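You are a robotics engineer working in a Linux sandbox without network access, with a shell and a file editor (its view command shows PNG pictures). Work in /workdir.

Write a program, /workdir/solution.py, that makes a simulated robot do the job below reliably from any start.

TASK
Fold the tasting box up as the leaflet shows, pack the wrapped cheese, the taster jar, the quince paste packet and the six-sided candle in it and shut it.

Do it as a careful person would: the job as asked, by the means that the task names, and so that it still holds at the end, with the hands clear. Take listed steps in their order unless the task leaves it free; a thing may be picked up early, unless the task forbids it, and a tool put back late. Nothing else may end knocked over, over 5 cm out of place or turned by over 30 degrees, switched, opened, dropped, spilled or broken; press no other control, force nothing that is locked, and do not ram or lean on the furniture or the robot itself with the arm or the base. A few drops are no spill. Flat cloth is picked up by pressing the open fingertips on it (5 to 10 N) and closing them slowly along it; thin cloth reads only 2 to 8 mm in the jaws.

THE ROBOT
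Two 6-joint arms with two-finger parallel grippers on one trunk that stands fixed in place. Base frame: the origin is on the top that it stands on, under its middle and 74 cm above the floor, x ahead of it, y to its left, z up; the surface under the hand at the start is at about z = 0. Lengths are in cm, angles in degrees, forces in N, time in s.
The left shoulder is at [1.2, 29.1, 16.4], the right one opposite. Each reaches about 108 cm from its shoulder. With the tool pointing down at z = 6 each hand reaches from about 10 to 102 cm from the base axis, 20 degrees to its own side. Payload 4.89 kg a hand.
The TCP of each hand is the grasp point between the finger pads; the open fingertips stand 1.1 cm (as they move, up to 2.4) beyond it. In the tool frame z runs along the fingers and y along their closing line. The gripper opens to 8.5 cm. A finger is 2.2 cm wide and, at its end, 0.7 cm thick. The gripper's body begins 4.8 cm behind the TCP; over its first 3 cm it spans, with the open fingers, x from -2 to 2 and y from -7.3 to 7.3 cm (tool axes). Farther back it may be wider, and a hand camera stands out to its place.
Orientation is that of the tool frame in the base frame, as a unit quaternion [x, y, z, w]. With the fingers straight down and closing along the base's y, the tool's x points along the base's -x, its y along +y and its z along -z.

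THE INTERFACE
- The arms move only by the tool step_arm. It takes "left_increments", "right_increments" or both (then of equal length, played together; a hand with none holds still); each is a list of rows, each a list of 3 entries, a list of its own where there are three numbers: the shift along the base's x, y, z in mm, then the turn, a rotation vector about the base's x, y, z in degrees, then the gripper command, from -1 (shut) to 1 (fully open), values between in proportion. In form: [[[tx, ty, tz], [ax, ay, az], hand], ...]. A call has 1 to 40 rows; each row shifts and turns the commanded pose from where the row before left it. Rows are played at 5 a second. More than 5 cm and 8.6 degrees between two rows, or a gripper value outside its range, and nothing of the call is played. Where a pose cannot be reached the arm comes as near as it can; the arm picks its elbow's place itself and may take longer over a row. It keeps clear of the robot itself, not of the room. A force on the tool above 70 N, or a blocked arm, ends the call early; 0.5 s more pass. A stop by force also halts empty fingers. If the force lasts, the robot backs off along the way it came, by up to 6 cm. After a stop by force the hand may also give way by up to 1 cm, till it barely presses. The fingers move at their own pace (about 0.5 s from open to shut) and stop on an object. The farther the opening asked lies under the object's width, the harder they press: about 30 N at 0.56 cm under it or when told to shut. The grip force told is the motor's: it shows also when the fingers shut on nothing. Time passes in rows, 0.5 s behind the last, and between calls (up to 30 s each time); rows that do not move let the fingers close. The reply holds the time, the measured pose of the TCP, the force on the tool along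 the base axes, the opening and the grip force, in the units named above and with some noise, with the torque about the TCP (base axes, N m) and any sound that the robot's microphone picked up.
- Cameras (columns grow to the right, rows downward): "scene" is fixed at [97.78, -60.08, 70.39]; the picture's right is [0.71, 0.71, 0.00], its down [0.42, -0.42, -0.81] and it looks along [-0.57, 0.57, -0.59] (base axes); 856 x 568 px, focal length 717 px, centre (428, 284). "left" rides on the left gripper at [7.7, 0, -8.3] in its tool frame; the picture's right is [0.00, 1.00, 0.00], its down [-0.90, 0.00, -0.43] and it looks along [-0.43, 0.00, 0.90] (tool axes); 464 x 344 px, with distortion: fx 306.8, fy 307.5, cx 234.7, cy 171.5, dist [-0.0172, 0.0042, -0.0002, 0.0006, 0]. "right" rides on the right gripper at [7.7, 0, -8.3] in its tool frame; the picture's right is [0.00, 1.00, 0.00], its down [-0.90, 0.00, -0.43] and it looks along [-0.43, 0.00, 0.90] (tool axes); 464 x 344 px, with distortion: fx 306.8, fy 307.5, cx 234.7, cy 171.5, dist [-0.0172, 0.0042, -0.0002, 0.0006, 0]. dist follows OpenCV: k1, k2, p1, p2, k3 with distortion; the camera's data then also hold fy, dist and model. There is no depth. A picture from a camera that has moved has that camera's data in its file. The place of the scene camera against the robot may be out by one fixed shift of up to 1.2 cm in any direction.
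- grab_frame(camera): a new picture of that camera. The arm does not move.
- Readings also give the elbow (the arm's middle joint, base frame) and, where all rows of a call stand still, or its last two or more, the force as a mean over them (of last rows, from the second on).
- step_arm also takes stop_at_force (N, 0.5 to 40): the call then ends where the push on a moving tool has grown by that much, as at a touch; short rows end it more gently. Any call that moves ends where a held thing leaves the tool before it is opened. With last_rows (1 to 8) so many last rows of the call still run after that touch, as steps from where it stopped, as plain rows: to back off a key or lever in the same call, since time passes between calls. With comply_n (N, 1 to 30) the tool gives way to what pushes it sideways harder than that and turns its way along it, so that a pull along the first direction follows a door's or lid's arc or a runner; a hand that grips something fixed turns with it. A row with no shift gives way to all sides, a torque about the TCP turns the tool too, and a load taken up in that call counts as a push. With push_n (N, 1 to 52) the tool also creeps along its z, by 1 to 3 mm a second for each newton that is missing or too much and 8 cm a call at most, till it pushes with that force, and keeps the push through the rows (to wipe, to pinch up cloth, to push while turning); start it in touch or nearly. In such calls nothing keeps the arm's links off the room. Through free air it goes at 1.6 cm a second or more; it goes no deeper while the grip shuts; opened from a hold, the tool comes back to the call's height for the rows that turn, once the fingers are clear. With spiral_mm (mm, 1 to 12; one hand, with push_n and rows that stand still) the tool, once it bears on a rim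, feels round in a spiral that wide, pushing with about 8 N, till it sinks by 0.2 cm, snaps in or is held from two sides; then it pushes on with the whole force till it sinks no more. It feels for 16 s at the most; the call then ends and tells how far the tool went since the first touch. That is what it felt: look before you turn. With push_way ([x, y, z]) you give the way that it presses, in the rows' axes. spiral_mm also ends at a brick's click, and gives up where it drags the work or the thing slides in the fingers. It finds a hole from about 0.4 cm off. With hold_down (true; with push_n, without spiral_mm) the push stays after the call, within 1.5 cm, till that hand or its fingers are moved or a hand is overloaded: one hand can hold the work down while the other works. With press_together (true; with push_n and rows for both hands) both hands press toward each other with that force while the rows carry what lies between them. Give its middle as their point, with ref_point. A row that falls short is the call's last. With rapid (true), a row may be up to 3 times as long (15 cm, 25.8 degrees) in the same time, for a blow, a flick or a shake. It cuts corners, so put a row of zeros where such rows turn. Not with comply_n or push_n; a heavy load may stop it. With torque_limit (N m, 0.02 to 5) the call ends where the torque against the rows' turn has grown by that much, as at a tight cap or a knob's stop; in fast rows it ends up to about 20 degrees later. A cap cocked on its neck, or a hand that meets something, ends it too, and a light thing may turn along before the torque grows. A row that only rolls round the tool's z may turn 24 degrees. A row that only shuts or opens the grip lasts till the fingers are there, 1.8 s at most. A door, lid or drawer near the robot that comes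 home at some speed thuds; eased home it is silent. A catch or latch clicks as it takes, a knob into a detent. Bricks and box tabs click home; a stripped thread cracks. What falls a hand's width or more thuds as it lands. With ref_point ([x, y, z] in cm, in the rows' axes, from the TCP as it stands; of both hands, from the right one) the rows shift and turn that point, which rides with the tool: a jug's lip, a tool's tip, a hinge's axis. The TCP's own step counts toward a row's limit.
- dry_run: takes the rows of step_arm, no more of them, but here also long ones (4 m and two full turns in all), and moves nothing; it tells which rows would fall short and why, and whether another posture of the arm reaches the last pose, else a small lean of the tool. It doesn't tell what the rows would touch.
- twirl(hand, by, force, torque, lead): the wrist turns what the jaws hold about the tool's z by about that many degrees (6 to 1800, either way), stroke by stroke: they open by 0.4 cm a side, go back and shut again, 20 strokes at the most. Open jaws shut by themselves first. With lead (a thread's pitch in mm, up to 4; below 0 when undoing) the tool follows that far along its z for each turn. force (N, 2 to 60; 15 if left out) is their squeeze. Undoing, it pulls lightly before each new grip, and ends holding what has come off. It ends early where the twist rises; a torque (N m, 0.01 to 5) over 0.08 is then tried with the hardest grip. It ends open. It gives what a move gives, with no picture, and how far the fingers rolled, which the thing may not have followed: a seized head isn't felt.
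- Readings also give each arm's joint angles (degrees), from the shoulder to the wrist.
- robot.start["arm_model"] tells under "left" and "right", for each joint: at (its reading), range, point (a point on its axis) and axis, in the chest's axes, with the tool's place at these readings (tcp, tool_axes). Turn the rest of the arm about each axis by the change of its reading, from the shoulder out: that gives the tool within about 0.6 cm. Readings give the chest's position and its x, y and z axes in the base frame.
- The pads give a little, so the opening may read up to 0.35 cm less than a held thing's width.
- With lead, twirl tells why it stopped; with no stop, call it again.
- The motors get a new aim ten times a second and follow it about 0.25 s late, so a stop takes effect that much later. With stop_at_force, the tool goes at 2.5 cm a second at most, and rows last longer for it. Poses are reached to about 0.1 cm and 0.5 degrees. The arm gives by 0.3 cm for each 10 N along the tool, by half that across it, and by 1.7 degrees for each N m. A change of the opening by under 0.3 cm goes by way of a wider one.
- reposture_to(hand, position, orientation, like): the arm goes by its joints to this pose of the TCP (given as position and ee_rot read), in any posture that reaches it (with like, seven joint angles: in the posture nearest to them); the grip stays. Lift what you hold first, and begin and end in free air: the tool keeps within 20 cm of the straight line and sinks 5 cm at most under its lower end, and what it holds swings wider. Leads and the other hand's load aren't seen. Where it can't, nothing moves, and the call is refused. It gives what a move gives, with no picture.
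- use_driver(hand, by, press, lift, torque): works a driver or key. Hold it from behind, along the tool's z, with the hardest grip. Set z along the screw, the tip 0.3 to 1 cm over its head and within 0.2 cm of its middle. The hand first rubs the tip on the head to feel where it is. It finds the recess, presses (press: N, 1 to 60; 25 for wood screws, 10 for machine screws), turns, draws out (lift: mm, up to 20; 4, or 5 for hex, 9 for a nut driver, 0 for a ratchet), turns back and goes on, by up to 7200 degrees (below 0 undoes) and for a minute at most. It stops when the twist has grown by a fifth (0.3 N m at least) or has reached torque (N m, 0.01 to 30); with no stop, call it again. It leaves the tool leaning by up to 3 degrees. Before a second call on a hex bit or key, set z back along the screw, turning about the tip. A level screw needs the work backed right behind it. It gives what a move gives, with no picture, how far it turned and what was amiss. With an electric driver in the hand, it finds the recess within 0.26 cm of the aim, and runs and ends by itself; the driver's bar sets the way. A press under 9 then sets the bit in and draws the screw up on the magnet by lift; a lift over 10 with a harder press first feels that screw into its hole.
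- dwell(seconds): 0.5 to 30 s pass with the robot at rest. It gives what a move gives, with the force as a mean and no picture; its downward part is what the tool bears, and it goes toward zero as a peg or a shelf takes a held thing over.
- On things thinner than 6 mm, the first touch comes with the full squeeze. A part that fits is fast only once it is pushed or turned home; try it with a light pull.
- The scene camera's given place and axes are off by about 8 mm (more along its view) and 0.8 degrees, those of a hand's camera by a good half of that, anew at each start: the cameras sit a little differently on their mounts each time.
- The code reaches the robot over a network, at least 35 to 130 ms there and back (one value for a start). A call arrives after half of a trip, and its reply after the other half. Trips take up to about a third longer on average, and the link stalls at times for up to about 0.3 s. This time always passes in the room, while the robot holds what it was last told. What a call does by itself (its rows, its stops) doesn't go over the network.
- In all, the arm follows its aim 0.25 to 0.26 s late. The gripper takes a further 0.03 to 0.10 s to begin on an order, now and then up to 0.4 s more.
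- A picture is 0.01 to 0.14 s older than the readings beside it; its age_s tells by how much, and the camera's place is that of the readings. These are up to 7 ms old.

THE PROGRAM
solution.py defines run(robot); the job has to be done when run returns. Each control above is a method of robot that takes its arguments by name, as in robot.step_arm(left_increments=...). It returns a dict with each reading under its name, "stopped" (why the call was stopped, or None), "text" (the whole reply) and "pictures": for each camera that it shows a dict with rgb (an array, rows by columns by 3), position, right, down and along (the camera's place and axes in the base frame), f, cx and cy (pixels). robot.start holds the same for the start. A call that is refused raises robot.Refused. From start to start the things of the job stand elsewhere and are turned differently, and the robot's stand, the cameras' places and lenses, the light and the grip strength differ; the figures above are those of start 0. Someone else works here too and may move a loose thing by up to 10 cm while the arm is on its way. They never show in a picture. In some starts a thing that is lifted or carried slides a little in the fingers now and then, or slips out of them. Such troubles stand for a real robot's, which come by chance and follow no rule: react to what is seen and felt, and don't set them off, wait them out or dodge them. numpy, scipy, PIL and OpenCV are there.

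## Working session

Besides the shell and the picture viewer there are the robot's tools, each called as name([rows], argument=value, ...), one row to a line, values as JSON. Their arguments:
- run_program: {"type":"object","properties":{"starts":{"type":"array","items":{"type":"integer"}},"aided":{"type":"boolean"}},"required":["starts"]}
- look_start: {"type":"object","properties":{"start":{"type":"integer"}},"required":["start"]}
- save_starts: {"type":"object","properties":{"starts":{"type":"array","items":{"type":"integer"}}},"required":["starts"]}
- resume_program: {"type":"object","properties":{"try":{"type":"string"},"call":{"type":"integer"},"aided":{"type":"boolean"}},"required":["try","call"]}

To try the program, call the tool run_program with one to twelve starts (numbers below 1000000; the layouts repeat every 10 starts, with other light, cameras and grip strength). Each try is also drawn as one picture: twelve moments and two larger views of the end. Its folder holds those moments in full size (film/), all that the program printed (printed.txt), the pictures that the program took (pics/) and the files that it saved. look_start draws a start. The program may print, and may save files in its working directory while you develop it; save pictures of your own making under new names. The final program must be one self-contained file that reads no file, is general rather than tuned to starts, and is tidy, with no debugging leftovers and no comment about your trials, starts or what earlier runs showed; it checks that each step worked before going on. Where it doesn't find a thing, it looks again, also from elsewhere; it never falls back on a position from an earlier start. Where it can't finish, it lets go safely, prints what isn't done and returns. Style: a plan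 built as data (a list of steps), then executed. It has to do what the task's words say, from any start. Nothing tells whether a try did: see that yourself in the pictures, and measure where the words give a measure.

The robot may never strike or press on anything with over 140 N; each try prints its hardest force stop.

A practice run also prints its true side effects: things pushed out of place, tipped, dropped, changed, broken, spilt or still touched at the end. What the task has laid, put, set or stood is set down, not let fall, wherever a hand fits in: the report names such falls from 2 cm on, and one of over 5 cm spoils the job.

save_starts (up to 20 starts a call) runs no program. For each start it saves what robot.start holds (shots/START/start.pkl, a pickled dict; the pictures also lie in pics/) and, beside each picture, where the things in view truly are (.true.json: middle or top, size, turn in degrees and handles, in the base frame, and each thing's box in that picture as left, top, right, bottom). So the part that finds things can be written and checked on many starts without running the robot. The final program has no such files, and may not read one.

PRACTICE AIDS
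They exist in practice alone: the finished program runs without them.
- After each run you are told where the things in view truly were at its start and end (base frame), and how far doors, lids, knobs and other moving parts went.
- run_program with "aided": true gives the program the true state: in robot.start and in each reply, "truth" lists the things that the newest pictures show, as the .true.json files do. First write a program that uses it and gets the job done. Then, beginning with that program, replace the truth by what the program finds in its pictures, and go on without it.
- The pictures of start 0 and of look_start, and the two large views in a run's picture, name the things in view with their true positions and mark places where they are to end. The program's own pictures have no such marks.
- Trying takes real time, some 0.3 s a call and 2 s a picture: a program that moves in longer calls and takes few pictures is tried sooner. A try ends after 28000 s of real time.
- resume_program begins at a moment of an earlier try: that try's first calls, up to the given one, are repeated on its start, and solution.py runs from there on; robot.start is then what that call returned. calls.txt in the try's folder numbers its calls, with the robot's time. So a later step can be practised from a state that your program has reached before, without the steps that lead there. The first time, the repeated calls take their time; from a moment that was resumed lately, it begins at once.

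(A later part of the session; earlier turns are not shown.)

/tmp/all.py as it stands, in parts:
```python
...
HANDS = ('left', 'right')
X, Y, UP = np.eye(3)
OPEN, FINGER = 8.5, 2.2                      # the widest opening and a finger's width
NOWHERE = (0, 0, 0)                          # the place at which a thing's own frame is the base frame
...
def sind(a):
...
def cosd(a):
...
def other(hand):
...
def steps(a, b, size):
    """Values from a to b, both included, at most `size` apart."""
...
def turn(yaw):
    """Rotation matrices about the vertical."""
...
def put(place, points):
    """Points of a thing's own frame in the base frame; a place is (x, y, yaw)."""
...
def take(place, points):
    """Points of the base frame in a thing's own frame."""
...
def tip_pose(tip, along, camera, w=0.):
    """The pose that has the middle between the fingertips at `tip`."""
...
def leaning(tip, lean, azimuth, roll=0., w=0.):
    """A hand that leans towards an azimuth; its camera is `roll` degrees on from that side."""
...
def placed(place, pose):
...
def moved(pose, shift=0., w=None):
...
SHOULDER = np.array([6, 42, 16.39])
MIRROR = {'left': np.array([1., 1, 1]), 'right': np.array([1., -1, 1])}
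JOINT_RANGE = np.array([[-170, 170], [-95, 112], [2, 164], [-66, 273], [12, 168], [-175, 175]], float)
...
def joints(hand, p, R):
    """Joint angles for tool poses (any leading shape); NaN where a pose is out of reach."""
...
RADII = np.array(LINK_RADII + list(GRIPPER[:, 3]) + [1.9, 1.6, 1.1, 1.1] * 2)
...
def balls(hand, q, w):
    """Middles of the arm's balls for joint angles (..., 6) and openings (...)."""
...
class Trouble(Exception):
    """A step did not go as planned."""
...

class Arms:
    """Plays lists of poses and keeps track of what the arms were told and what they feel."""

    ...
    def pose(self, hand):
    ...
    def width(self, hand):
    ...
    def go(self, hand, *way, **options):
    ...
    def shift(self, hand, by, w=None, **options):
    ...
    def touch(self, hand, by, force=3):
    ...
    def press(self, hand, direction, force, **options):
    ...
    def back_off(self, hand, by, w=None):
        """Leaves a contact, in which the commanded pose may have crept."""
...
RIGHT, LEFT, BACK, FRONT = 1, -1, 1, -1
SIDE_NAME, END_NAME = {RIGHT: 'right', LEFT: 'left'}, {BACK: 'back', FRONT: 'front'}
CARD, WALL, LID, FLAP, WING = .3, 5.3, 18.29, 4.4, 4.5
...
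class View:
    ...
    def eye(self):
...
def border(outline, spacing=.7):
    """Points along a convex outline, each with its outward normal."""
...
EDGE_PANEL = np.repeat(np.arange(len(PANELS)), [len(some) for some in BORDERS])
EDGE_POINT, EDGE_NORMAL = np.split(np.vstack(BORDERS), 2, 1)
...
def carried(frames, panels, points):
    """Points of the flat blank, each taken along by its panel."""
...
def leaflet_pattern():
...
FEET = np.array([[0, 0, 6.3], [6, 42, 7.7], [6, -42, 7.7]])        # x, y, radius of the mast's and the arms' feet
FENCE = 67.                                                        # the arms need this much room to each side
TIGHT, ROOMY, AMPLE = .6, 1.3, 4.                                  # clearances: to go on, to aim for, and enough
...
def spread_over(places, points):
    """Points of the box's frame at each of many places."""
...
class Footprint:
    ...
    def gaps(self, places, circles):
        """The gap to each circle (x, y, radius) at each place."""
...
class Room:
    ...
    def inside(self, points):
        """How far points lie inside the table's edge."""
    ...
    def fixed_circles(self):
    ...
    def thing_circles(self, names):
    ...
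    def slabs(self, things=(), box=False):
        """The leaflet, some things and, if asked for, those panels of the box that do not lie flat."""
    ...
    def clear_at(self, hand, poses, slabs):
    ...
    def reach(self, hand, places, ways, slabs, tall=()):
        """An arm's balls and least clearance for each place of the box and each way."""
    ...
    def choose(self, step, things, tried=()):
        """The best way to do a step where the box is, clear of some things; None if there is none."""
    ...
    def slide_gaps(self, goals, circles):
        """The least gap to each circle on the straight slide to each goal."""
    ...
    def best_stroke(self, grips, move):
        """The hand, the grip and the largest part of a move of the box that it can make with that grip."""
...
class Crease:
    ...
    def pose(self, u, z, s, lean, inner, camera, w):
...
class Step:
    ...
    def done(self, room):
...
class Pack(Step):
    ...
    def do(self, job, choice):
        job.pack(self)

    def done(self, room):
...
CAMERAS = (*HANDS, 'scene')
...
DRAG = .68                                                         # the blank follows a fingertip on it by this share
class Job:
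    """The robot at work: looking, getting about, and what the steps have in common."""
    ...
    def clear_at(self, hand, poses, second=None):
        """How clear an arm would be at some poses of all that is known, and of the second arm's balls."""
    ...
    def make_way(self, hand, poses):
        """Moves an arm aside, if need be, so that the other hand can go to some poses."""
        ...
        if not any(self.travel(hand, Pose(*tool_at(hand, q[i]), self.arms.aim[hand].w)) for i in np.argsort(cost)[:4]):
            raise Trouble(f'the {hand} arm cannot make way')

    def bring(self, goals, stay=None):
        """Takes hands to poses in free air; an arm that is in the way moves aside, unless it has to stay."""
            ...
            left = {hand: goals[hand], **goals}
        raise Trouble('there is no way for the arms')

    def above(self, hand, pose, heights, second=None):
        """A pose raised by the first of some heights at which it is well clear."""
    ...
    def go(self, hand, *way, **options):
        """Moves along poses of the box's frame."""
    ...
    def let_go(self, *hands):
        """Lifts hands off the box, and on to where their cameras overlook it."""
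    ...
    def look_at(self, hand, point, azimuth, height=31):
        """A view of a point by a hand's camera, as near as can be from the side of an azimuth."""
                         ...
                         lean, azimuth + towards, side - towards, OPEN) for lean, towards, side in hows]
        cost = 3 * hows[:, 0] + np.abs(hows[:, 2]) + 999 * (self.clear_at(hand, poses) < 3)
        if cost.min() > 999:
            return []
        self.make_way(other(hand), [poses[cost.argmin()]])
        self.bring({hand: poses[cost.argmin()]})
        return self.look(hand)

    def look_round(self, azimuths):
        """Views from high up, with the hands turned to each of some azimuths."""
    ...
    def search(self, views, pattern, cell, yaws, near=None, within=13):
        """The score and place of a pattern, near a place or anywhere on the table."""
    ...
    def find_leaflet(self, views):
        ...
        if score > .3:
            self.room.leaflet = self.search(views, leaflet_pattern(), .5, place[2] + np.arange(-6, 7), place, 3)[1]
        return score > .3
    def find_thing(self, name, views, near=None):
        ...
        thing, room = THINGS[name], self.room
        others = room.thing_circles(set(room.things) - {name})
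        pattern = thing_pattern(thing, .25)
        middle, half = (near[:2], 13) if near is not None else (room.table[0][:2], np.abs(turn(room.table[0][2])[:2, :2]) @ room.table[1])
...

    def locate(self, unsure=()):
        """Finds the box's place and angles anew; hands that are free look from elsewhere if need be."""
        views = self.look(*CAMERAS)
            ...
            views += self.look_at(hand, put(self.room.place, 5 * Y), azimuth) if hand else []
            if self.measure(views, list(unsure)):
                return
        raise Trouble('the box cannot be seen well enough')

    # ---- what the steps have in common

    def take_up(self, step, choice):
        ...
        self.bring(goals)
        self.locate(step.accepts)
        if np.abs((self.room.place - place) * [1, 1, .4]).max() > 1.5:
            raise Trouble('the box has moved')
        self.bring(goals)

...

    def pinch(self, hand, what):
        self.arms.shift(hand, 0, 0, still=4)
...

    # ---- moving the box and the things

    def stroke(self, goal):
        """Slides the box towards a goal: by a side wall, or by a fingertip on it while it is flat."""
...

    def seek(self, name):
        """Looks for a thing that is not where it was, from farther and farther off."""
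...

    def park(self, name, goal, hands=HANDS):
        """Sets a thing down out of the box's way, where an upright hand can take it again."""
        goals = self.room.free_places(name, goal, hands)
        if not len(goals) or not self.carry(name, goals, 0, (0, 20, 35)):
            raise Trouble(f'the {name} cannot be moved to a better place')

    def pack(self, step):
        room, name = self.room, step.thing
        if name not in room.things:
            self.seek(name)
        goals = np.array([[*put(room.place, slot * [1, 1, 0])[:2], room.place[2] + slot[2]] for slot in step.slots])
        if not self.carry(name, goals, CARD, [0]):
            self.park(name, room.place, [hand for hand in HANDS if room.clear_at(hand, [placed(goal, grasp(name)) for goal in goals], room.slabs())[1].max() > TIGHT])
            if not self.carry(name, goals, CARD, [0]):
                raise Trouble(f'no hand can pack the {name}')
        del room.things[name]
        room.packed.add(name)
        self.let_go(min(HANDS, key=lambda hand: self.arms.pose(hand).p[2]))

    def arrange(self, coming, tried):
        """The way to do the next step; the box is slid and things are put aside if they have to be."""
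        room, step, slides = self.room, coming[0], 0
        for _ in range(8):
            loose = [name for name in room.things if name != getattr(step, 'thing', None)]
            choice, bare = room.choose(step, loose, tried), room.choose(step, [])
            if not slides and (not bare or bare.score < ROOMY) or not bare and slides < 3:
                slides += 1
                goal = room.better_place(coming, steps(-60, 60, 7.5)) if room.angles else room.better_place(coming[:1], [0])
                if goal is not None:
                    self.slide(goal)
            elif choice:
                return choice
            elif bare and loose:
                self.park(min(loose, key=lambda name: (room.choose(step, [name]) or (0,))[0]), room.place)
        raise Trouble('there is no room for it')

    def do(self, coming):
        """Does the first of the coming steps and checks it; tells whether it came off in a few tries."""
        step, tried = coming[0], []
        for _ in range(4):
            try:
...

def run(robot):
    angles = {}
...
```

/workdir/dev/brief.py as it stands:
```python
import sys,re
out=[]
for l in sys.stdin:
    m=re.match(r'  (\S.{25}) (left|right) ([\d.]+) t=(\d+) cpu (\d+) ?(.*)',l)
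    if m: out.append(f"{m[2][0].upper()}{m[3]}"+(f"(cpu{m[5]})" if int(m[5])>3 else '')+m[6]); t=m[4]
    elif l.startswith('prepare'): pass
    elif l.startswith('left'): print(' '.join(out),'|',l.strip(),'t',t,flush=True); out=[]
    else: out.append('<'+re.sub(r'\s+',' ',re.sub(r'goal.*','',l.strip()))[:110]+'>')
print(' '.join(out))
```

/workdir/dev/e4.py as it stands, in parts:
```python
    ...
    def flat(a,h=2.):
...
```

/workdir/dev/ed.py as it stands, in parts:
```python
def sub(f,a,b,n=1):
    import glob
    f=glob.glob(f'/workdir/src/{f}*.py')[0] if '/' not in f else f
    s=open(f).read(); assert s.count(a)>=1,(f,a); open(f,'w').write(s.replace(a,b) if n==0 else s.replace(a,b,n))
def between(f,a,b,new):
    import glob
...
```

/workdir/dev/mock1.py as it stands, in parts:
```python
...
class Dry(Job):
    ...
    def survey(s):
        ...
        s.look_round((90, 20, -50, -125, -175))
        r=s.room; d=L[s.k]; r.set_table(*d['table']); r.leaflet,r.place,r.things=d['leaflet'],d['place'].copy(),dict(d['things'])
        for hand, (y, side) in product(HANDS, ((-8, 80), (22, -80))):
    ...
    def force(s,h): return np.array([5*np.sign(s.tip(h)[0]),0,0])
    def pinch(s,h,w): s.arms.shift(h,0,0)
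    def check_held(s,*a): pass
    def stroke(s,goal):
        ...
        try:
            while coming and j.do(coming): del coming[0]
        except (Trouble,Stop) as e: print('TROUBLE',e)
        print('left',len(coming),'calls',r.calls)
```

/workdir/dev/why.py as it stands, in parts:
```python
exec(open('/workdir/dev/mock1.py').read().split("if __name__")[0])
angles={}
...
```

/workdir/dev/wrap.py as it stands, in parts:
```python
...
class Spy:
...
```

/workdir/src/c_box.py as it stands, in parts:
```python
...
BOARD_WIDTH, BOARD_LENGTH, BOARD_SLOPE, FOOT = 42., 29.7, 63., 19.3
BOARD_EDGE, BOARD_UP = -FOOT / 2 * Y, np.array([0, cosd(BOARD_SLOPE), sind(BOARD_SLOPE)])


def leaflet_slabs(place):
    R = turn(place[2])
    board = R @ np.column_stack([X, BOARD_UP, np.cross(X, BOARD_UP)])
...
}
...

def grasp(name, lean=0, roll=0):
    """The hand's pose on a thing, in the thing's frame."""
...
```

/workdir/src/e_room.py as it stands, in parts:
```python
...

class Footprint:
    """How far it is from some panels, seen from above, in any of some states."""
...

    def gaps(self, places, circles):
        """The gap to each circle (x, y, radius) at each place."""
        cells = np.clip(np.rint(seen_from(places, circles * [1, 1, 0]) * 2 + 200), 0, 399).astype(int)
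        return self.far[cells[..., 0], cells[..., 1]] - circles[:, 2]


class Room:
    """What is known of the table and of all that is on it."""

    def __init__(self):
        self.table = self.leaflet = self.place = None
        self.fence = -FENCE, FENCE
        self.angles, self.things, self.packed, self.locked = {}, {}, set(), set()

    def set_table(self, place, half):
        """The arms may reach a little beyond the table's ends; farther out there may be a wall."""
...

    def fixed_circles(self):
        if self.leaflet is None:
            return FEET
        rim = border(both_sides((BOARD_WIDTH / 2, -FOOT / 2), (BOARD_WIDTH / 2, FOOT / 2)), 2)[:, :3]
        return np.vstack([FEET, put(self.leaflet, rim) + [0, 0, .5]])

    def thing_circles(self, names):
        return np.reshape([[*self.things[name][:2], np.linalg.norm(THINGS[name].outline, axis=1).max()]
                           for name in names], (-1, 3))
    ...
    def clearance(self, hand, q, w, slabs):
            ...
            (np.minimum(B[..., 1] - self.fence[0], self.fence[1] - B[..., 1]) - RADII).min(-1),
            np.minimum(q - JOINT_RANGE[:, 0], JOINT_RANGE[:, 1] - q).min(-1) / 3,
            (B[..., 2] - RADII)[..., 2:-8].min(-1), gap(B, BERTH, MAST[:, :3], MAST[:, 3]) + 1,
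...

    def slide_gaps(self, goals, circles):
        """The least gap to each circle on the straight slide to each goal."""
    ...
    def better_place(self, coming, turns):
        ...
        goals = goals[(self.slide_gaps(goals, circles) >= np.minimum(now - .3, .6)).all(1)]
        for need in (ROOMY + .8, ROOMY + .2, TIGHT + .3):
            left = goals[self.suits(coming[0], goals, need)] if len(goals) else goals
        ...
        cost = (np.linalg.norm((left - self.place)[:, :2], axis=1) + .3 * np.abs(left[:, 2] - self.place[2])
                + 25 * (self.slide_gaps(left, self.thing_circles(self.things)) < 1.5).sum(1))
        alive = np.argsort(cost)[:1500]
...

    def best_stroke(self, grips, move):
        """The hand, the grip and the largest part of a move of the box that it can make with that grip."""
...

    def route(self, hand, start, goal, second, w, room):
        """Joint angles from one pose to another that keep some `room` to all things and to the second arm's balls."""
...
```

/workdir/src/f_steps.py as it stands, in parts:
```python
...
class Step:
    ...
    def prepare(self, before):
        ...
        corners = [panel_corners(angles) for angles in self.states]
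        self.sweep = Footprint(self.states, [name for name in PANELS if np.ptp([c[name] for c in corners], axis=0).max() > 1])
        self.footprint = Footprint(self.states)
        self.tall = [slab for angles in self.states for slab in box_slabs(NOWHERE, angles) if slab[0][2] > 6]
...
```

```bash
cd /workdir; cp -r src /tmp/src_049; python3 - <<'E'
exec(open('dev/ed.py').read())
between('e_','class Footprint:','    def gaps(','''def outlines(states, names=PANELS):
    return [corners[name] for corners, name in product(map(panel_corners, states), names)]


class Footprint:
    """How far it is from some convex outlines, seen from above."""

    def __init__(self, some):
        chart = np.ones((400, 400), np.uint8)
        for corners in some:
            cv2.fillConvexPoly(chart, np.int32(np.rint(corners[:, 1::-1] * 2 + 200)), 0)
        self.far = np.minimum(cv2.distanceTransform(chart, cv2.DIST_L2, 5) / 2, 99)

''')
sub('e_','''        return self.far[cells[..., 0], cells[..., 1]] - circles[:, 2]
''','''        return self.far[cells[..., 0], cells[..., 1]] - circles[:, 2]

    def passing(self, place, goals, circles):
        """The least gap to each circle on the straight slide to each goal."""
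        return np.min([self.gaps(place + t * (goals - place), circles) for t in steps(1 / 12, 1, 1 / 12)], 0)

    def reachable(self, place, goals, circles):
        """Those goals to which a straight slide meets none of the circles."""
        return goals[(self.passing(place, goals, circles) >= np.minimum(self.gaps(place[None], circles) - .3, .6)).all(1)]
''')
between('e_','        self.table = self.leaflet = self.place = None','    def set_table','''        self.table = self.place = self.leaflet = self.leaflet_home = None
        self.fence, self.swing = (-FENCE, FENCE), dict.fromkeys(HANDS, JOINT_RANGE)
        self.angles, self.things, self.packed, self.locked, self.kept_free = {}, {}, {}, set(), []

    def set_leaflet(self, place):
        """The shoulders cannot turn past where their housings would meet the leaflet."""
        self.leaflet, q = place, np.outer(np.arange(-171, 172), np.eye(6)[0])
        for hand in HANDS:
            barred = q[slab_gap(balls(hand, q, q[:, 1])[:, 3], leaflet_slabs(place)) < RADII[3] + .25, 0]
            self.swing[hand] = np.array([[barred[barred < 20].max(initial=-169) - 1, barred[barred > 20].min(initial=169) + 1],
                                         *JOINT_RANGE[1:]])

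''')
between('e_','    def fixed_circles','    def thing_circles','''    def fixed_circles(self):
        places = [place for place in (self.leaflet, *self.kept_free) if place is not None]
        return np.vstack([FEET, *(put(place, border(LEAFLET_FOOT, 2)[:, :3]) + [0, 0, .5] for place in places)])

    def packed_places(self):
        return {name: np.array([*put(self.place, slot * [1, 1, 0])[:2], self.place[2] + slot[2]]) for name, slot in self.packed.items()}

''')
sub('e_','np.minimum(q - JOINT_RANGE[:, 0], JOINT_RANGE[:, 1] - q).min(-1) / 3','np.minimum(q - self.swing[hand][:, 0], self.swing[hand][:, 1] - q).min(-1) / 3')
between('e_','    def slide_gaps','        for need in (ROOMY','''    def in_the_way(self, goals):
        """For each goal, which things the box would meet as it slides there."""
        return Footprint(outlines([self.angles])).passing(self.place, goals, self.thing_circles(self.things)) < 1.5

    def better_place(self, coming, turns, least=0):
        """A place within a straight slide at which the next step, and as many more as may be, can be done."""
        moves = np.array(list(product(range(-24, 37, 2), range(-42, 43, 3), turns)))
        goals = self.place + moves[np.linalg.norm(moves[:, :2], axis=1) >= least]
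        goals = goals[self.inside(spread_over(goals, coming[0].rests)).min(1) > 1.2]
        goals = Footprint(outlines([self.angles])).reachable(self.place, goals, self.fixed_circles())
''')
sub('e_','25 * (self.slide_gaps(left, self.thing_circles(self.things)) < 1.5).sum(1))','25 * self.in_the_way(left).sum(1))')
between('e_','    def best_stroke','    def route','''    def best_stroke(self, grips, place, move, own, slabs):
        """The hand, the grip and the largest part of a move that it can make with a thing of some `own` slabs."""
        places = place + steps(0, 1, 1 / 6)[:, None] * move
        ways, tall = [[moved(grip, 7 * UP), grip] for grip in grips], [slab for slab in own if slab[0][2] > 6]
        clear = np.array([np.minimum.accumulate(self.reach(hand, places, ways, slabs, tall)[1]) for hand in HANDS])
        merit = np.where(clear > TIGHT, np.minimum(clear, AMPLE) + 4 * np.arange(7)[:, None], -99)[:, 1:]
        hand, part, grip = np.unravel_index(merit.argmax(), merit.shape)
        return HANDS[hand], grips[grip], (part + 1) / 6 * (merit.max() > 0)

    def leaflet_stroke(self, goal):
        return self.best_stroke(LEAFLET_GRIPS, self.leaflet, goal - self.leaflet, leaflet_slabs(NOWHERE), box_slabs(self.place, self.angles))

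    def leaflet_aside(self):
        """A place for the leaflet, a straight slide away, as far as may be from where both arms work well."""
        goals = self.leaflet + np.array(list(product(range(-40, 41, 2), range(-68, 69, 4), [0])))
        goals = goals[self.inside(spread_over(goals, border(LEAFLET_FOOT, 9)[:, :3])).min(1) > 2]
        blank = carried(panel_frames(self.place, self.angles), EDGE_PANEL, EDGE_POINT)[::3] * [1, 1, 0]
        foot = Footprint([LEAFLET_FOOT])
        goals = foot.reachable(self.leaflet, goals, np.vstack([FEET, self.thing_circles(self.things), blank]) + UP)
        far = foot.gaps(goals, np.array([[34, -12, 0], [34, 12, 0]])).sum(1)
        return next((goal for goal in goals[np.argsort(-far)][:40] if self.leaflet_stroke(goal)[2] == 1), None)

    def free_places(self, name, goal, hands):
        """Places for a thing that are out of the box's way up to its goal, and that some hands can reach upright."""
        spots = np.array([(x, y, 2.6) for x in range(-30, 80, 3) for y in range(-84, 85, 3)])
        others = np.vstack([self.fixed_circles(), self.thing_circles(set(self.things) - {name})])
        space = np.minimum(self.inside(spots) + 2.5, (np.linalg.norm((spots[:, None] - others)[..., :2], axis=2) - others[:, 2]).min(1))
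        away = Footprint(outlines([{}])).gaps(self.place + steps(0, 1, 1 / 6)[:, None] * (goal - self.place), spots).min(0)
        cost = np.linalg.norm((spots - self.things[name])[:, :2], axis=1) - 4 * np.minimum(away, 18) - 12 * np.minimum(space, 9)
        places = np.array([(*spots[i, :2], yaw) for i in np.argsort(cost) if space[i] > 6.5 and away[i] > 5
                           for yaw in range(0, 360, 90)]).reshape(-1, 3)
        way = [moved(grasp(name), 10 * UP), grasp(name)]
        fit = {hand: self.reach(hand, places, [way], self.slabs())[1][:, 0] > 2 for hand in HANDS}
        return np.vstack([places[:0], *(places[fit[hand] & fit[second]][:8] for hand in hands for second in HANDS)])

    def carries(self, name, goals, grips):
        """Ways to take a thing to one of some goals, the best first: hand, grip, and its places before and after."""
        starts = self.things[name] + np.outer(np.arange(0, 360, max(30, THINGS[name].period)), UP)
        others, found = [thing for thing in self.things if thing != name], []
        for grip, hand in product(grips, HANDS):
            wide = moved(grip, w=min(OPEN, grip.w + 2))
            first = self.reach(hand, starts, [[moved(wide, 10 * UP), wide]], self.slabs(others, box=True))[1][:, 0]
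            second = self.reach(hand, goals, [[moved(grip, 10 * UP), grip]], self.slabs(others))[1][:, 0]
            spins = [joints(hand, put(place, grip.p), turn(place[2]) @ grip.R)[5] for place in (*starts, *goals)]
            swing = np.nan_to_num(np.abs(np.subtract.outer(spins[:len(starts)], spins[len(starts):])))
            clear = np.minimum.outer(first, second)
            far = np.linalg.norm((starts[0] - SHOULDER * MIRROR[hand])[:2]) + np.linalg.norm((goals - starts[0])[:, :2], axis=1)
            merit = np.minimum(clear, 3) - swing / 400 - 4 * grip.R[2, 2] - far / 40 - grip.w / 4
            i, j = np.unravel_index(np.where(clear > TIGHT, merit, -99).argmax(), merit.shape)
            if clear[i, j] > TIGHT:
                found.append((-merit[i, j], len(found), hand, grip, starts[i], goals[j]))
        return [way[2:] for way in sorted(found)]

''')
sub('f_','Footprint(self.states, [name for name in PANELS if np.ptp([c[name] for c in corners], axis=0).max() > 1])','Footprint(outlines(self.states, [name for name in PANELS if np.ptp([c[name] for c in corners], axis=0).max() > 1]))')
sub('f_','self.footprint = Footprint(self.states)','self.footprint = Footprint(outlines(self.states))')
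sub('c_','''sind(BOARD_SLOPE)])

''','''sind(BOARD_SLOPE)])
LEAFLET_FOOT = np.array(both_sides((BOARD_WIDTH / 2, -FOOT / 2), (BOARD_WIDTH / 2, FOOT / 2)))
LEAFLET_GRIPS = [tip_pose(BOARD_EDGE + BOARD_UP * (BOARD_LENGTH - 3), -BOARD_UP, camera * X, 6) for camera in (1, -1)]

''')
between('c_','def grasp(',None,'''def grasp(name, lean=0, spin=0):
    """The hand's pose on a thing, in the thing's frame; with a spin of 90 it grips the thing's length."""
    tip = 1.7 * UP - .8 * (UP * cosd(lean) + Y * sind(lean)) + .6 * sind(lean) * UP
    return placed((0, 0, spin), leaning(tip, abs(lean), 90 * np.copysign(1, lean), 0, 2 * THINGS[name].outline[:, int(spin == 90)].max()))
''')
E
sed -n '/^def grasp/,$p' /tmp/src_049/c_box.py
```

```text
def grasp(name, lean=0, roll=0):
    """The hand's pose on a thing, in the thing's frame."""
    tip = 1.7 * UP - .8 * (UP * cosd(lean) + Y * sind(lean)) + .6 * sind(lean) * UP
    return leaning(tip, lean, 90, roll, 2 * THINGS[name].outline[:, 0].max())
```

```bash
cd /workdir; sed -n '/^def grasp/,$p' src/c_box.py; grep -n "def " src/e_room.py
```

```text
def grasp(name, lean=0, spin=0):
    """The hand's pose on a thing, in the thing's frame; with a spin of 90 it grips the thing's length."""
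    tip = 1.7 * UP - .8 * (UP * cosd(lean) + Y * sind(lean)) + .6 * sind(lean) * UP
    return placed((0, 0, spin), leaning(tip, abs(lean), 90 * np.copysign(1, lean), 0, 2 * THINGS[name].outline[:, int(spin == 90)].max()))
14:def stacked(ways):
19:def spread_over(places, points):
24:def seen_from(places, points):
29:def outlines(states, names=PANELS):
36:    def __init__(self, some):
42:    def gaps(self, places, circles):
47:    def passing(self, place, goals, circles):
51:    def reachable(self, place, goals, circles):
59:    def __init__(self):
64:    def set_leaflet(self, place):
72:    def set_table(self, place, half):
77:    def inside(self, points):
82:    def fixed_circles(self):
86:    def packed_places(self):
89:    def thing_circles(self, names):
93:    def slabs(self, things=(), box=False):
99:    def clearance(self, hand, q, w, slabs):
109:    def clear_at(self, hand, poses, slabs):
113:    def reach(self, hand, places, ways, slabs, tall=()):
123:    def best_help(self, hand, places, part, slabs, tall, least, enough):
144:    def choose(self, step, things, tried=()):
162:    def suits(self, step, places, need):
175:    def in_the_way(self, goals):
179:    def better_place(self, coming, turns, least=0):
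200:    def best_stroke(self, grips, place, move, own, slabs):
209:    def leaflet_stroke(self, goal):
212:    def leaflet_aside(self):
222:    def free_places(self, name, goal, hands):
235:    def carries(self, name, goals, grips):
253:    def route(self, hand, start, goal, second, w, room):
258:        def clearance(q):
262:        def free(a, b):
```

```bash
cd /workdir; python3 - <<'E'
exec(open('dev/ed.py').read())
between('c_','def grasp(',None,'''def grasp(name, lean=0, roll=0, spin=0):
    """The hand's pose on a thing, in the thing's frame; with a spin of 90 it grips the thing's length."""
    tip = 1.7 * UP - .8 * (UP * cosd(lean) + Y * sind(lean)) + .6 * sind(lean) * UP
    return placed((0, 0, spin), leaning(tip, lean, 90, roll, 2 * THINGS[name].outline[:, int(spin == 90)].max()))


def all_grasps(name):
    return [grasp(name, *how) for how in product((0, 20, 35, 48), (0, 180), (0, 90)[:1 + (THINGS[name].period == 180)])]
''')
# --- job
between('g_','        cost = 3 * hows[:, 0]','    def look_round','''        cost = 3 * hows[:, 0] + np.abs(hows[:, 2]) + 999 * (self.clear_at(hand, poses) < 3)
        for i in np.argsort(cost)[:31:10]:
            if cost[i] < 999 and self.get_to(hand, poses[i]):
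                return self.look(hand)
        return []

''')
sub('g_','''    def above(self''','''    def get_to(self, hand, pose, *later):
        """Takes one hand to a pose, with the other arm out of the way of that and of some later ones, if it can."""
        with suppress(NoWay):
            self.make_way(other(hand), [pose, *later])
            self.bring({hand: pose})
            return True
        return False

    def above(self''')
sub('g_',"raise Trouble(f'the {hand} arm cannot make way')","raise NoWay(f'the {hand} arm cannot make way')")
sub('g_',"raise Trouble('there is no way for the arms')","raise NoWay('there is no way for the arms')")
sub('b_','''class Arms:''','''class NoWay(Trouble):
    """No way through free air was found for an arm."""


class Arms:''')
sub('g_','''            self.room.leaflet = self.search(views, leaflet_pattern(), .5, place[2] + np.arange(-6, 7), place, 3)[1]''','''            self.room.set_leaflet(self.search(views, leaflet_pattern(), .5, place[2] + np.arange(-6, 7), place, 3)[1])''')
between('g_','    def stroke(self','    def seek(','''    def drag(self, hand, grip, place, move, what, lift=0.):
        """Pinches an upright edge of something at a place and makes a move with it."""
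        self.arms.go(hand, placed(place, grip), speed=1.5)
        self.arms.shift(hand, 0, 0, still=4)
        if not .1 < self.arms.width(hand) < 1:
            raise Trouble(f'the fingers missed {what}')
        way = [placed(place + t * move, moved(grip, lift * UP, 0)) for t in steps(0, 1, .04)]
        self.arms.go(hand, *way, moved(way[-1], -lift * UP), speed=1, still=2)
        self.arms.shift(hand, 0, grip.w, still=2)

    def stroke(self, goal):
        """Slides the box towards a goal: by a side wall, or by a fingertip on it while it is flat."""
        room = self.room
        walls = [side for side in (RIGHT, LEFT) if room.angles.get(f'{SIDE_NAME[side]} side', 0) > 70]
        move = goal - room.place
        if walls:
            grips = [leaning((side * 9.3, y, 3.4), lean, *how, 2.4) for lean in (0, 20, 38) for side in walls
                     for y in (0, -5, 5) for how in product((90, 270), (0, 180))]
        else:
            grips = [leaning((0, y, CARD), lean, *how) for lean in (5, 22, 40) for y in (0, 5)
                     for how in product(range(0, 360, 45), range(0, 360, 90))]
            move = move * [1, 1, 0] * min(1 / DRAG, 14 / np.linalg.norm(move[:2]))
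        hand, grip, part = room.best_stroke(grips, room.place, move, box_slabs(NOWHERE, room.angles), room.slabs())
        place, move = room.place, part * move
        if not part or not self.get_to(hand, self.above(hand, placed(place, grip), (14, 10, 7)),
                                       *(placed(place + t * move, moved(grip, up * UP)) for t in (0, .5, 1) for up in (0, 12))):
            raise Trouble('no hand can slide the box')
        self.locate(near=place)
        self.bring({hand: placed(room.place, moved(grip, 7 * UP))})
        if walls:
            self.drag(hand, grip, room.place, move, 'the side wall')
        else:
            self.go(hand, moved(grip, 1.4 * UP))
            self.arms.touch(hand, -2.5 * UP)
            self.arms.press(hand, -UP, 12)
            self.arms.shift(hand, move, speed=.8, push_n=12, push_way=[0, 0, -1])
        room.place = room.place + move * (1 if walls else DRAG)
        self.in_touch.add(hand)
        self.let_go(hand)
        self.locate()

    def slide(self, goal):
        room = self.room
        for name in np.compress(room.in_the_way(goal[None])[0], list(room.things)):
            self.park(str(name), goal)
        for _ in range(7):
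            left = (goal - room.place) * [1, 1, .4 if room.angles else 0]
            if np.abs(left).max() < .8:
                break
            self.stroke(goal)

    def move_leaflet(self, goal):
        """Carries the leaflet by its top edge, just over the table."""
        room = self.room
        for _ in range(4):
            self.find_leaflet(self.look(*CAMERAS) + self.look_at(HANDS[int(room.leaflet[1] < 0)], put(room.leaflet, 14 * UP - 4 * Y), room.leaflet[2] - 90))
            place = room.leaflet
            if np.abs((goal - place) * [1, 1, .2]).max() < 2.5:
                return
            hand, grip, part = room.leaflet_stroke(goal)
            move = part * (goal - place)
            if not part or not self.get_to(hand, placed(place, moved(grip, 7 * UP)), *(placed(place + t * move, grip) for t in (0, .5, 1))):
                break
            self.drag(hand, grip, place, move, 'the leaflet', .8)
            self.arms.back_off(hand, 7 * UP)
            room.set_leaflet(place + move)
        raise Trouble('the leaflet cannot be moved')

    def reach_for(self, name, goals, grips):
        """Brings a hand over a thing and sees it from there; gives the hand, its grip, the thing's place and a goal."""
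        room, period = self.room, THINGS[name].period
        for _ in range(4):
            for hand, grip, start, goal in room.carries(name, goals, grips)[:5]:
                if self.get_to(hand, self.above(hand, placed(start, moved(grip, w=OPEN)), (15, 12, 10)),
                               *(placed(place, moved(grip, up * UP)) for place in (start, goal) for up in (0, 12))):
                    break
            else:
                return None
            if not self.find_thing(name, self.look(hand), start):
                self.seek(name)
            elif np.linalg.norm((room.things[name] - start)[:2]) < 1.5:
                spin = (room.things[name][2] - start[2] + period / 2) % period - period / 2
                return hand, grip, np.array([*room.things[name][:2], start[2] + spin]), goal
        raise Trouble(f'the {name} does not stay put')

    def carry(self, name, goals, grips):
        """Takes a thing to one of some goals; tells whether a hand could reach both."""
        room, arms = self.room, self.arms
        found = self.reach_for(name, goals, grips)
        if not found:
            return False
        hand, grip, place, goal = found
        wide, tight = moved(grip, w=min(OPEN, grip.w + 2)), moved(grip, w=grip.w - 1)
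        arms.go(hand, placed(place, moved(wide, 6 * UP)))
        if arms.go(hand, placed(place, wide), speed=.5, stop_at_force=6):
            raise Trouble(f'the fingers came down on something by the {name}')
        arms.go(hand, placed(place, tight), still=4)
        del room.things[name]
        try:
            self.check_held(hand, name, grip.w)
            arms.shift(hand, 8 * UP)
            self.check_held(hand, name, grip.w)
            arrived = self.travel(hand, placed(goal, moved(tight, 8 * UP)))
            self.check_held(hand, name, grip.w)
            if not arrived or not self.set_down(hand, goal, tight):
                self.bring({hand: placed(place, moved(tight, 8 * UP))})
                self.set_down(hand, place, tight)
            else:
                place = goal
            arms.shift(hand, 0, grip.w + 1, still=3)
            arms.back_off(hand, 8 * UP)
        finally:
            room.things[name] = place
        return place is goal

    def set_down(self, hand, place, grip):
        """Lowers a held thing till it touches; tells whether it got down to the table or the tray's floor."""
        if self.arms.go(hand, placed(place, moved(grip, 1.8 * UP)), speed=.5, still=0, stop_at_force=5):
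            return False
        self.arms.touch(hand, -2.5 * UP)
        return True

    def check_held(self, hand, name, width):
        if abs(self.arms.width(hand) - width) > .75:
            raise Trouble(f'the {name} is not in the fingers')

''')
between('g_','    def park(self','def run(','''    def park(self, name, goal, hands=HANDS):
        """Sets a thing down out of the box's way, where an upright hand can take it again."""
        goals = self.room.free_places(name, goal, hands)
        if not len(goals) or not self.carry(name, goals, all_grasps(name)):
            raise Trouble(f'the {name} cannot be moved to a better place')

    def pack(self, name, slots):
        room, upright = self.room, [grasp(name, roll=roll) for roll in (0, 180)]
        if name not in room.things:
            self.seek(name)
        goals = np.array([[*put(room.place, slot * [1, 1, 0])[:2], room.place[2] + slot[2]] for slot in slots])
        if not self.carry(name, goals, upright):
            self.park(name, room.place, [hand for hand in HANDS if room.clear_at(hand, [placed(goal, upright[0]) for goal in goals], room.slabs())[1].max() > TIGHT])
            if not self.carry(name, goals, upright):
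                raise Trouble(f'no hand can pack the {name}')
        hand = min(HANDS, key=lambda hand: np.linalg.norm(self.arms.pose(hand).p - goals[0] * [1, 1, 0]))
        self.let_go(hand)
        if not self.find_thing(name, self.look(hand), goals[0]):
            self.seek(name)
        spot = take(room.place, room.things[name] * [1, 1, 0])
        if np.abs(spot).max() < 7:
            room.packed[name] = spot
            del room.things[name]

    def arrange(self, coming, tried):
        """The way to do the next step; the box is slid and things are put aside if they have to be."""
        room, step, slides = self.room, coming[0], 0
        if len(coming) == 1 and room.leaflet_home is not None:
            room.kept_free = [room.leaflet + t * (room.leaflet_home - room.leaflet) for t in steps(0, 1, .1)]
        for _ in range(10):
            loose = [name for name in room.things if name != getattr(step, 'thing', None)]
            choice, bare = room.choose(step, loose, tried), room.choose(step, [])
            afresh = not slides and len(tried) in (2, 4)
            if afresh or not slides and (not bare or bare.score < ROOMY) or not bare and slides < 3:
                slides += 1
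                goal = room.better_place(coming, steps(-60, 60, 7.5), 4 * afresh) if room.angles else room.better_place(coming[:1], [0], 4 * afresh)
                if goal is not None:
                    self.slide(goal)
                elif not bare and room.leaflet_home is None and (aside := room.leaflet_aside()) is not None:
                    room.leaflet_home, slides = room.leaflet, 0
                    self.move_leaflet(aside)
            elif choice:
                return choice
            elif bare and loose:
                self.park(min(loose, key=lambda name: (room.choose(step, [name]) or (0,))[0]), room.place)
        raise Trouble('there is no room for it')

    def do(self, coming):
        """Does the first of the coming steps and checks it; tells whether it came off in a few tries."""
        step, tried = coming[0], []
        for _ in range(6):
            try:
                tried.append(self.arrange(coming, tried))
                step.do(self, tried[-1])
                self.locate(step.accepts)
                if step.done(self.room):
                    return True
                print(f'{step.name}: it did not stay')
            except Trouble as trouble:
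                print(f'{step.name}: {trouble}')
                self.retreat()
                self.locate(step.accepts)
        return False


''')
sub('g_','''            del coming[0]
''','''            del coming[0]
        if job.room.leaflet_home is not None and not coming:
            job.move_leaflet(job.room.leaflet_home)
''')
between('g_','    def pinch(self','    # ---- moving the box','')
sub('g_','''    def locate(self, unsure=()):
        """Finds the box's place and angles anew; hands that are free look from elsewhere if need be."""''','''    def locate(self, unsure=(), near=None):
        """Finds the box's place and angles anew; hands that are free look from elsewhere if need be."""''')
sub('g_','''            if self.measure(views, list(unsure)):
                return
        raise Trouble('the box cannot be seen well enough')''','''            if self.measure(views, list(unsure)):
                break
        else:
            raise Trouble('the box cannot be seen well enough')
        if near is not None and np.abs((self.room.place - near) * [1, 1, .4]).max() > 1.5:
            raise Trouble('the box has moved')''')
sub('g_','''        self.locate(step.accepts)
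        if np.abs((self.room.place - place) * [1, 1, .4]).max() > 1.5:
            raise Trouble('the box has moved')
''','''        self.locate(step.accepts, place)
''')
sub('f_','job.pack(self)','job.pack(self.thing, self.slots)')
sub('g_',"others = room.thing_circles(set(room.things) - {name})\n        pattern","others = np.reshape([place for thing, place in {**room.things, **room.packed_places()}.items() if thing != name], (-1, 3))\n        pattern")
sub('e_',"return {name: np.array([*put(self.place, slot * [1, 1, 0])[:2], self.place[2] + slot[2]]) for name, slot in self.packed.items()}","return {name: put(self.place, spot) for name, spot in self.packed.items()}")
# mock
sub('/workdir/dev/mock1.py',"r.leaflet,r.place,r.things=d['leaflet'],d['place'].copy(),dict(d['things'])","r.place,r.things=d['place'].copy(),dict(d['things']); r.set_leaflet(d['leaflet'])")
sub('/workdir/dev/mock1.py',"    def pinch(s,h,w): s.arms.shift(h,0,0)\n","""    def drag(s,h,*a):
        w=s.arms.width; s.arms.width=lambda h:.3; Job.drag(s,h,*a); s.arms.width=w
    def find_leaflet(s,v): return True
    def move_leaflet(s,g):
        a=s.room.leaflet; s.robot.leaflet=np.array([300,0,0.]); Job.move_leaflet(s,g); s.robot.leaflet=s.room.leaflet; print('     leaflet',a,'->',s.room.leaflet)
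    def set_down(s,h,p,g): s.arms.go(h,placed(p,g)); return True
""")
sub('/workdir/dev/mock1.py',"            while coming and j.do(coming): del coming[0]\n","            while coming and j.do(coming): del coming[0]\n            if j.room.leaflet_home is not None: j.move_leaflet(j.room.leaflet_home)\n")
sub('/workdir/dev/why.py',"r.leaflet,r.place,r.things=d['leaflet'],","r.set_leaflet(d['leaflet']); r.place,r.things=")
E
for k in 8 3; do (V=1 python3 dev/mock1.py $k > /tmp/mock_$k.txt 2>&1 &) ; done; sleep 100; cat /tmp/mock_8.txt /tmp/mock_3.txt | python3 dev/brief.py
```

```text
<== 8> <survey 76 {}> <leaflet [ 39.9 3.7 -87. ] -> [ 51.9 27.7 -87. ]> <stroke [ 11.6 24.3 -179. ] -> [ 17.7 17. -179. ] > <stroke [ 17.7 17. -179. ] -> [ 21.6 12.3 -179. ] > <no route right [ 30. -30. 70. 40. 90. 133.1] [ 48.6 13.1 113.9 127.5 78. 2.6] other [ 40. -14.8 123.9 104. 90.> L3.2 L3.4 <stroke [ 21.6 12.3 -179. ] -> [ 23.6 3.3 -171.5] > <no route right [ 30. -45. 125. 80. 90. -125.1] [ 41.7 2.1 128.8 137.6 80. -56.3] other [ 37.4 -4.7 112.2 107.5> L2.2 L3.3 L4.0 <stroke [ 23.6 3.3 -171.5] -> [ 29.6 -2.7 -186.5] > L2.3(cpu4) <no route left [ 38.8 -10.7 119.4 108.7 90. 32.3] [ 38.3 12.8 110.9 113.5 83.7 -148.7] other [ 35.5 13.4 105.3 > R2.4 R4.0 <stroke [ 29.6 -2.7 -186.5] -> [ 29.6 -2.7 -134. ] > R4.0(cpu7) R4.0 R4.0 R4.0 <park cheese [ 0.9 61.5 66. ] -> [ 0. 69. 0.]> L4.0 L4.0 <park quince paste [ 20.7 59.7 102. ] -> [ 24. 63. 270.]> L4.0 <no route left [ 42.5 6.1 103.9 109.9 90. 43.5] [ 81.1 25.7 82.7 108.4 90. 152.1] other [ 0. 0. 90. 90. 90. -13> <no route left [ 42.5 6.1 103.9 109.9 90. 43.5] [ 81.1 25.7 82.7 108.4 90. 152.1] other [ 0. 0. 90. 90. 90. -13> <no route left [ 42.5 6.1 103.9 109.9 90. 43.5] [ 81.1 25.7 82.7 108.4 90. 152.1] other [ -15. 15. 90. 105. 90.> <no route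 left [ 42.5 6.1 103.9 109.9 90. 43.5] [ 81.1 25.7 82.7 108.4 90. 152.1] other [ -15. 15. 90. 105. 90.> <no route left [ 42.5 6.1 103.9 109.9 90. 43.5] [ 81.1 25.7 82.7 108.4 90. 152.1] other [ -15. 15. 90. 105. 90.> <no route left [ 42.5 6.1 103.9 109.9 90. 43.5] [ 81.1 25.7 82.7 108.4 90. 152.1] other [ -15. 15. 90. 105. 90.> <no route left [ 42.5 6.1 103.9 109.9 90. 43.5] [ 81.1 25.7 82.7 108.4 90. -27.9] other [ -15. 15. 90. 105. 90.> <no route left [ 42.5 6.1 103.9 109.9 90. 43.5] [ 81.1 25.7 82.7 108.4 90. -27.9] other [ -15. 15. 90. 105. 90.> <no route left [ 42.5 6.1 103.9 109.9 90. 43.5] [ 81.1 25.7 82.7 108.4 90. -27.9] other [ -15. 15. 90. 105. 90.> <no route left [ 42.5 6.1 103.9 109.9 90. 43.5] [ 81.1 25.7 82.7 108.4 90. -27.9] other [ -15. 15. 90. 105. 90.> <no route left [ 42.5 6.1 103.9 109.9 90. 43.5] [ 81.1 25.7 82.7 108.4 90. -27.9] other [ -15. 15. 90. 105. 90.> <no route left [ 42.5 6.1 103.9 109.9 90. 43.5] [ 81.1 25.7 82.7 108.4 90. -27.9] other [ -15. 15. 90. 105. 90.> <park candle [ 2.9 -24.9 41. ] -> [ 3. -24. 0.]> <no route left [15. -0. 90. 90. 90. 43.5] [ 80.9 24.5 84.5 109. 90. 110.9] other [ 30. -30. 125. 95. 90. 150.] > <no route left [15. -0. 90. 90. 90. 43.5] [ 80.9 24.5 84.5 109. 90. 110.9] other [ 30. -30. 125. 95. 90. 150.] > <no route left [15. -0. 90. 90. 90. 43.5] [ 80.9 24.5 84.5 109. 90. 110.9] other [ 30. -30. 110. 80. 90. 150.] > <no route left [15. -0. 90. 90. 90. 43.5] [ 80.9 24.5 84.5 109. 90. 110.9] other [ 30. -30. 110. 80. 90. 150.] > <no route left [15. -0. 90. 90. 90. 43.5] [ 80.9 24.5 84.5 109. 90. 110.9] other [ 30. -30. 110. 80. 90. 150.] > <no route left [15. -0. 90. 90. 90. 43.5] [ 80.9 24.5 84.5 109. 90. 110.9] other [ 30. -30. 110. 80. 90. 150.] > <no route left [15. -0. 90. 90. 90. 43.5] [ 80.9 24.5 84.5 109. 90.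 -69.1] other [ 30. -30. 110. 80. 90. 150.] > <no route left [15. -0. 90. 90. 90. 43.5] [ 80.9 24.5 84.5 109. 90. -69.1] other [ 30. -30. 110. 80. 90. 150.] > <no route left [15. -0. 90. 90. 90. 43.5] [ 80.9 24.5 84.5 109. 90. -69.1] other [ 30. -30. 110. 80. 90. 150.] > <no route left [15. -0. 90. 90. 90. 43.5] [ 80.9 24.5 84.5 109. 90. -69.1] other [ 30. -30. 110. 80. 90. 150.] > <no route left [15. -0. 90. 90. 90. 43.5] [ 80.9 24.5 84.5 109. 90. -69.1] other [ 30. -30. 110. 80. 90. 150.] > <no route left [15. -0. 90. 90. 90. 43.5] [ 80.9 24.5 84.5 109. 90. -69.1] other [ 30. -30. 110. 80. 90. 150.] > <pack the candle: no hand can pack the candle> <TROUBLE> | left 3 calls 334 t 905
<== 3> <survey 73 {}> <no route left [ 59.2 -40.2 72.5 32.3 90. -99.5] [ 48.4 -17.4 146.3 140. 85.6 -111.3] other [69.1 22.5 66.6 89.> R3.7 <park candle [20.2 42.8 27. ] -> [ 21. 66. 270.]> <stroke [ 18.3 2.4 -25.2] -> [ 24.3 8.4 -10.2] > L2.9 R4.0 <park cheese [ 27.7 -22.2 81. ] -> [ 27. -30. 270.]> <stroke [ 24.3 8.4 -10.2] -> [26.3 2.4 4.8] > R3.1 R4.0 <stroke [26.3 2.4 4.8] -> [24.3 -3.6 19.8] > <no route left [ 42.1 1.6 106.1 107.7 90. -28.1] [ 58.2 55.5 34. 65. 95.1 -100.9] other [ 61.4 2.7 140.8 166.8 > <no route left [ 42.1 1.6 106.1 107.7 90. -28.1] [ 58.2 55.5 34. 65. 95.1 -100.9] other [ 61.4 2.7 140.8 166.8 > <no route right [ 30. -45. 90. 45. 90. 37.5] [ 61.4 2.7 140.8 166.8 109.4 37.5] other [ 58.2 55.5 34. 65. 95.1 > <no route right [ 30. -45. 90. 45. 90. 37.5] [ 61.4 2.7 140.8 166.8 109.4 37.5] other [ 58.2 55.5 34. 65. 95.1 > <no route left [ 30. 15. 70. 85. 90. -100.9] [ 58.2 55.5 34. 65. 95.1 -100.9] other [ 61.4 2.7 140.8 166.8 109.> <no route left [ 30. 15. 70. 85. 90. -100.9] [ 58.2 55.5 34. 65. 95.1 -100.9] other [ 61.4 2.7 140.8 166.8 109.> <roll the inner wall over and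 click its tabs home: there is no way for the arms> <TROUBLE> | left 13 calls 144 t 362
```

```bash
cd /workdir; grep "no route" /tmp/mock_8.txt | sed -n '1,4p;6p;16p' | cut -c1-260;  grep "no route" /tmp/mock_3.txt | cut -c1-260
```

```text
       no route right [ 30.  -30.   70.   40.   90.  133.1] [ 48.6  13.1 113.9 127.5  78.    2.6] other [ 40.  -14.8 123.9 104.   90.3 -94. ] [23.6 10.  19.7] [ 11.4 -23.4  59. ] [8.] -> [26.   8.6 10.6] [10.] [-3.4] 0.0
       no route right [  30.   -45.   125.    80.    90.  -125.1] [ 41.7   2.1 128.8 137.6  80.  -56.3] other [ 37.4  -4.7 112.2 107.5  90.  135.9] [32.8  4.7 22.8] [ 15.4 -21.1  29. ] [5.9] -> [27.1  0.3 10.6] [5.7] [-0.1] 0.0
       no route left [ 38.8 -10.7 119.4 108.7  90.   32.3] [  38.3   12.8  110.9  113.5   83.7 -148.7] other [ 35.5  13.4 105.3 117.9  75.  -93.1] [38.5  5.3 15.4] [28.2  7.  21.4] [3.2] -> [33.4 -0.1 10.6] [5.7] [-5.6] 0.0
       no route left [ 42.5   6.1 103.9 109.9  90.   43.5] [ 81.1  25.7  82.7 108.4  90.  152.1] other [   0.     0.    90.    90.    90.  -137.1] [ 55.2 -28.6  34.7] [34.8 -2.6 21.1] [10.1] -> [  2.9 -24.9  18.1] [7.6] [-6.9] 0.0
       no route left [ 42.5   6.1 103.9 109.9  90.   43.5] [ 81.1  25.7  82.7 108.4  90.  152.1] other [ -15.    15.    90.   105.    90.  -137.1] [ 66.3 -44.3  23.1] [34.8 -2.6 21.1] [10.1] -> [  2.9 -24.9  18.1] [7.6] [-4.8] 0.0
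       no route left [15.  -0.  90.  90.  90.  43.5] [ 80.9  24.5  84.5 109.   90.  110.9] other [ 30. -30. 125.  95.  90. 150.] [ 23.4 -16.5  25.6] [50.1 16.3 34.7] [7.4] -> [  3.  -24.   18.1] [7.3] [-2.9] 0.0
       no route left [ 59.2 -40.2  72.5  32.3  90.  -99.5] [  48.4  -17.4  146.3  140.    85.6 -111.3] other [69.1 22.5 66.6 89.1 90.  77.8] [16.8 23.9 32.1] [-3.7 32.1 57.8] [8.9] -> [16.   7.7 10.6] [5.9] [-4.9] 0.0
       no route left [ 42.1   1.6 106.1 107.7  90.  -28.1] [  58.2   55.5   34.    65.    95.1 -100.9] other [ 61.4   2.7 140.8 166.8 109.4  37.5] [22.2 -1.2 10.4] [33.  -0.5 22.8] [7.] -> [ 35.1 -26.3  14.7] [5.8] [-1.] 0.0
       no route left [ 42.1   1.6 106.1 107.7  90.  -28.1] [  58.2   55.5   34.    65.    95.1 -100.9] other [ 61.4   2.7 140.8 166.8 109.4  37.5] [22.2 -1.2 10.4] [33.  -0.5 22.8] [7.] -> [ 35.1 -26.3  14.7] [5.8] [-1.] 0.0
       no route right [ 30.  -45.   90.   45.   90.   37.5] [ 61.4   2.7 140.8 166.8 109.4  37.5] other [  58.2   55.5   34.    65.    95.1 -100.9] [ 35.1 -26.3  14.7] [  5.9 -26.6  50. ] [5.9] -> [22.2 -1.2 10.4] [3.5] [-1.] 0.0
       no route right [ 30.  -45.   90.   45.   90.   37.5] [ 61.4   2.7 140.8 166.8 109.4  37.5] other [  58.2   55.5   34.    65.    95.1 -100.9] [ 35.1 -26.3  14.7] [  5.9 -26.6  50. ] [5.9] -> [22.2 -1.2 10.4] [3.5] [-1.] 0.0
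       no route left [  30.    15.    70.    85.    90.  -100.9] [  58.2   55.5   34.    65.    95.1 -100.9] other [ 61.4   2.7 140.8 166.8 109.4  37.5] [22.2 -1.2 10.4] [51.3  0.4 36.7] [10.1] -> [ 35.1 -26.3  14.7] [5.8] [-1.] 0.0
       no route left [  30.    15.    70.    85.    90.  -100.9] [  58.2   55.5   34.    65.    95.1 -100.9] other [ 61.4   2.7 140.8 166.8 109.4  37.5] [22.2 -1.2 10.4] [51.3  0.4 36.7] [10.1] -> [ 35.1 -26.3  14.7] [5.8] [-1.] 0.0
```

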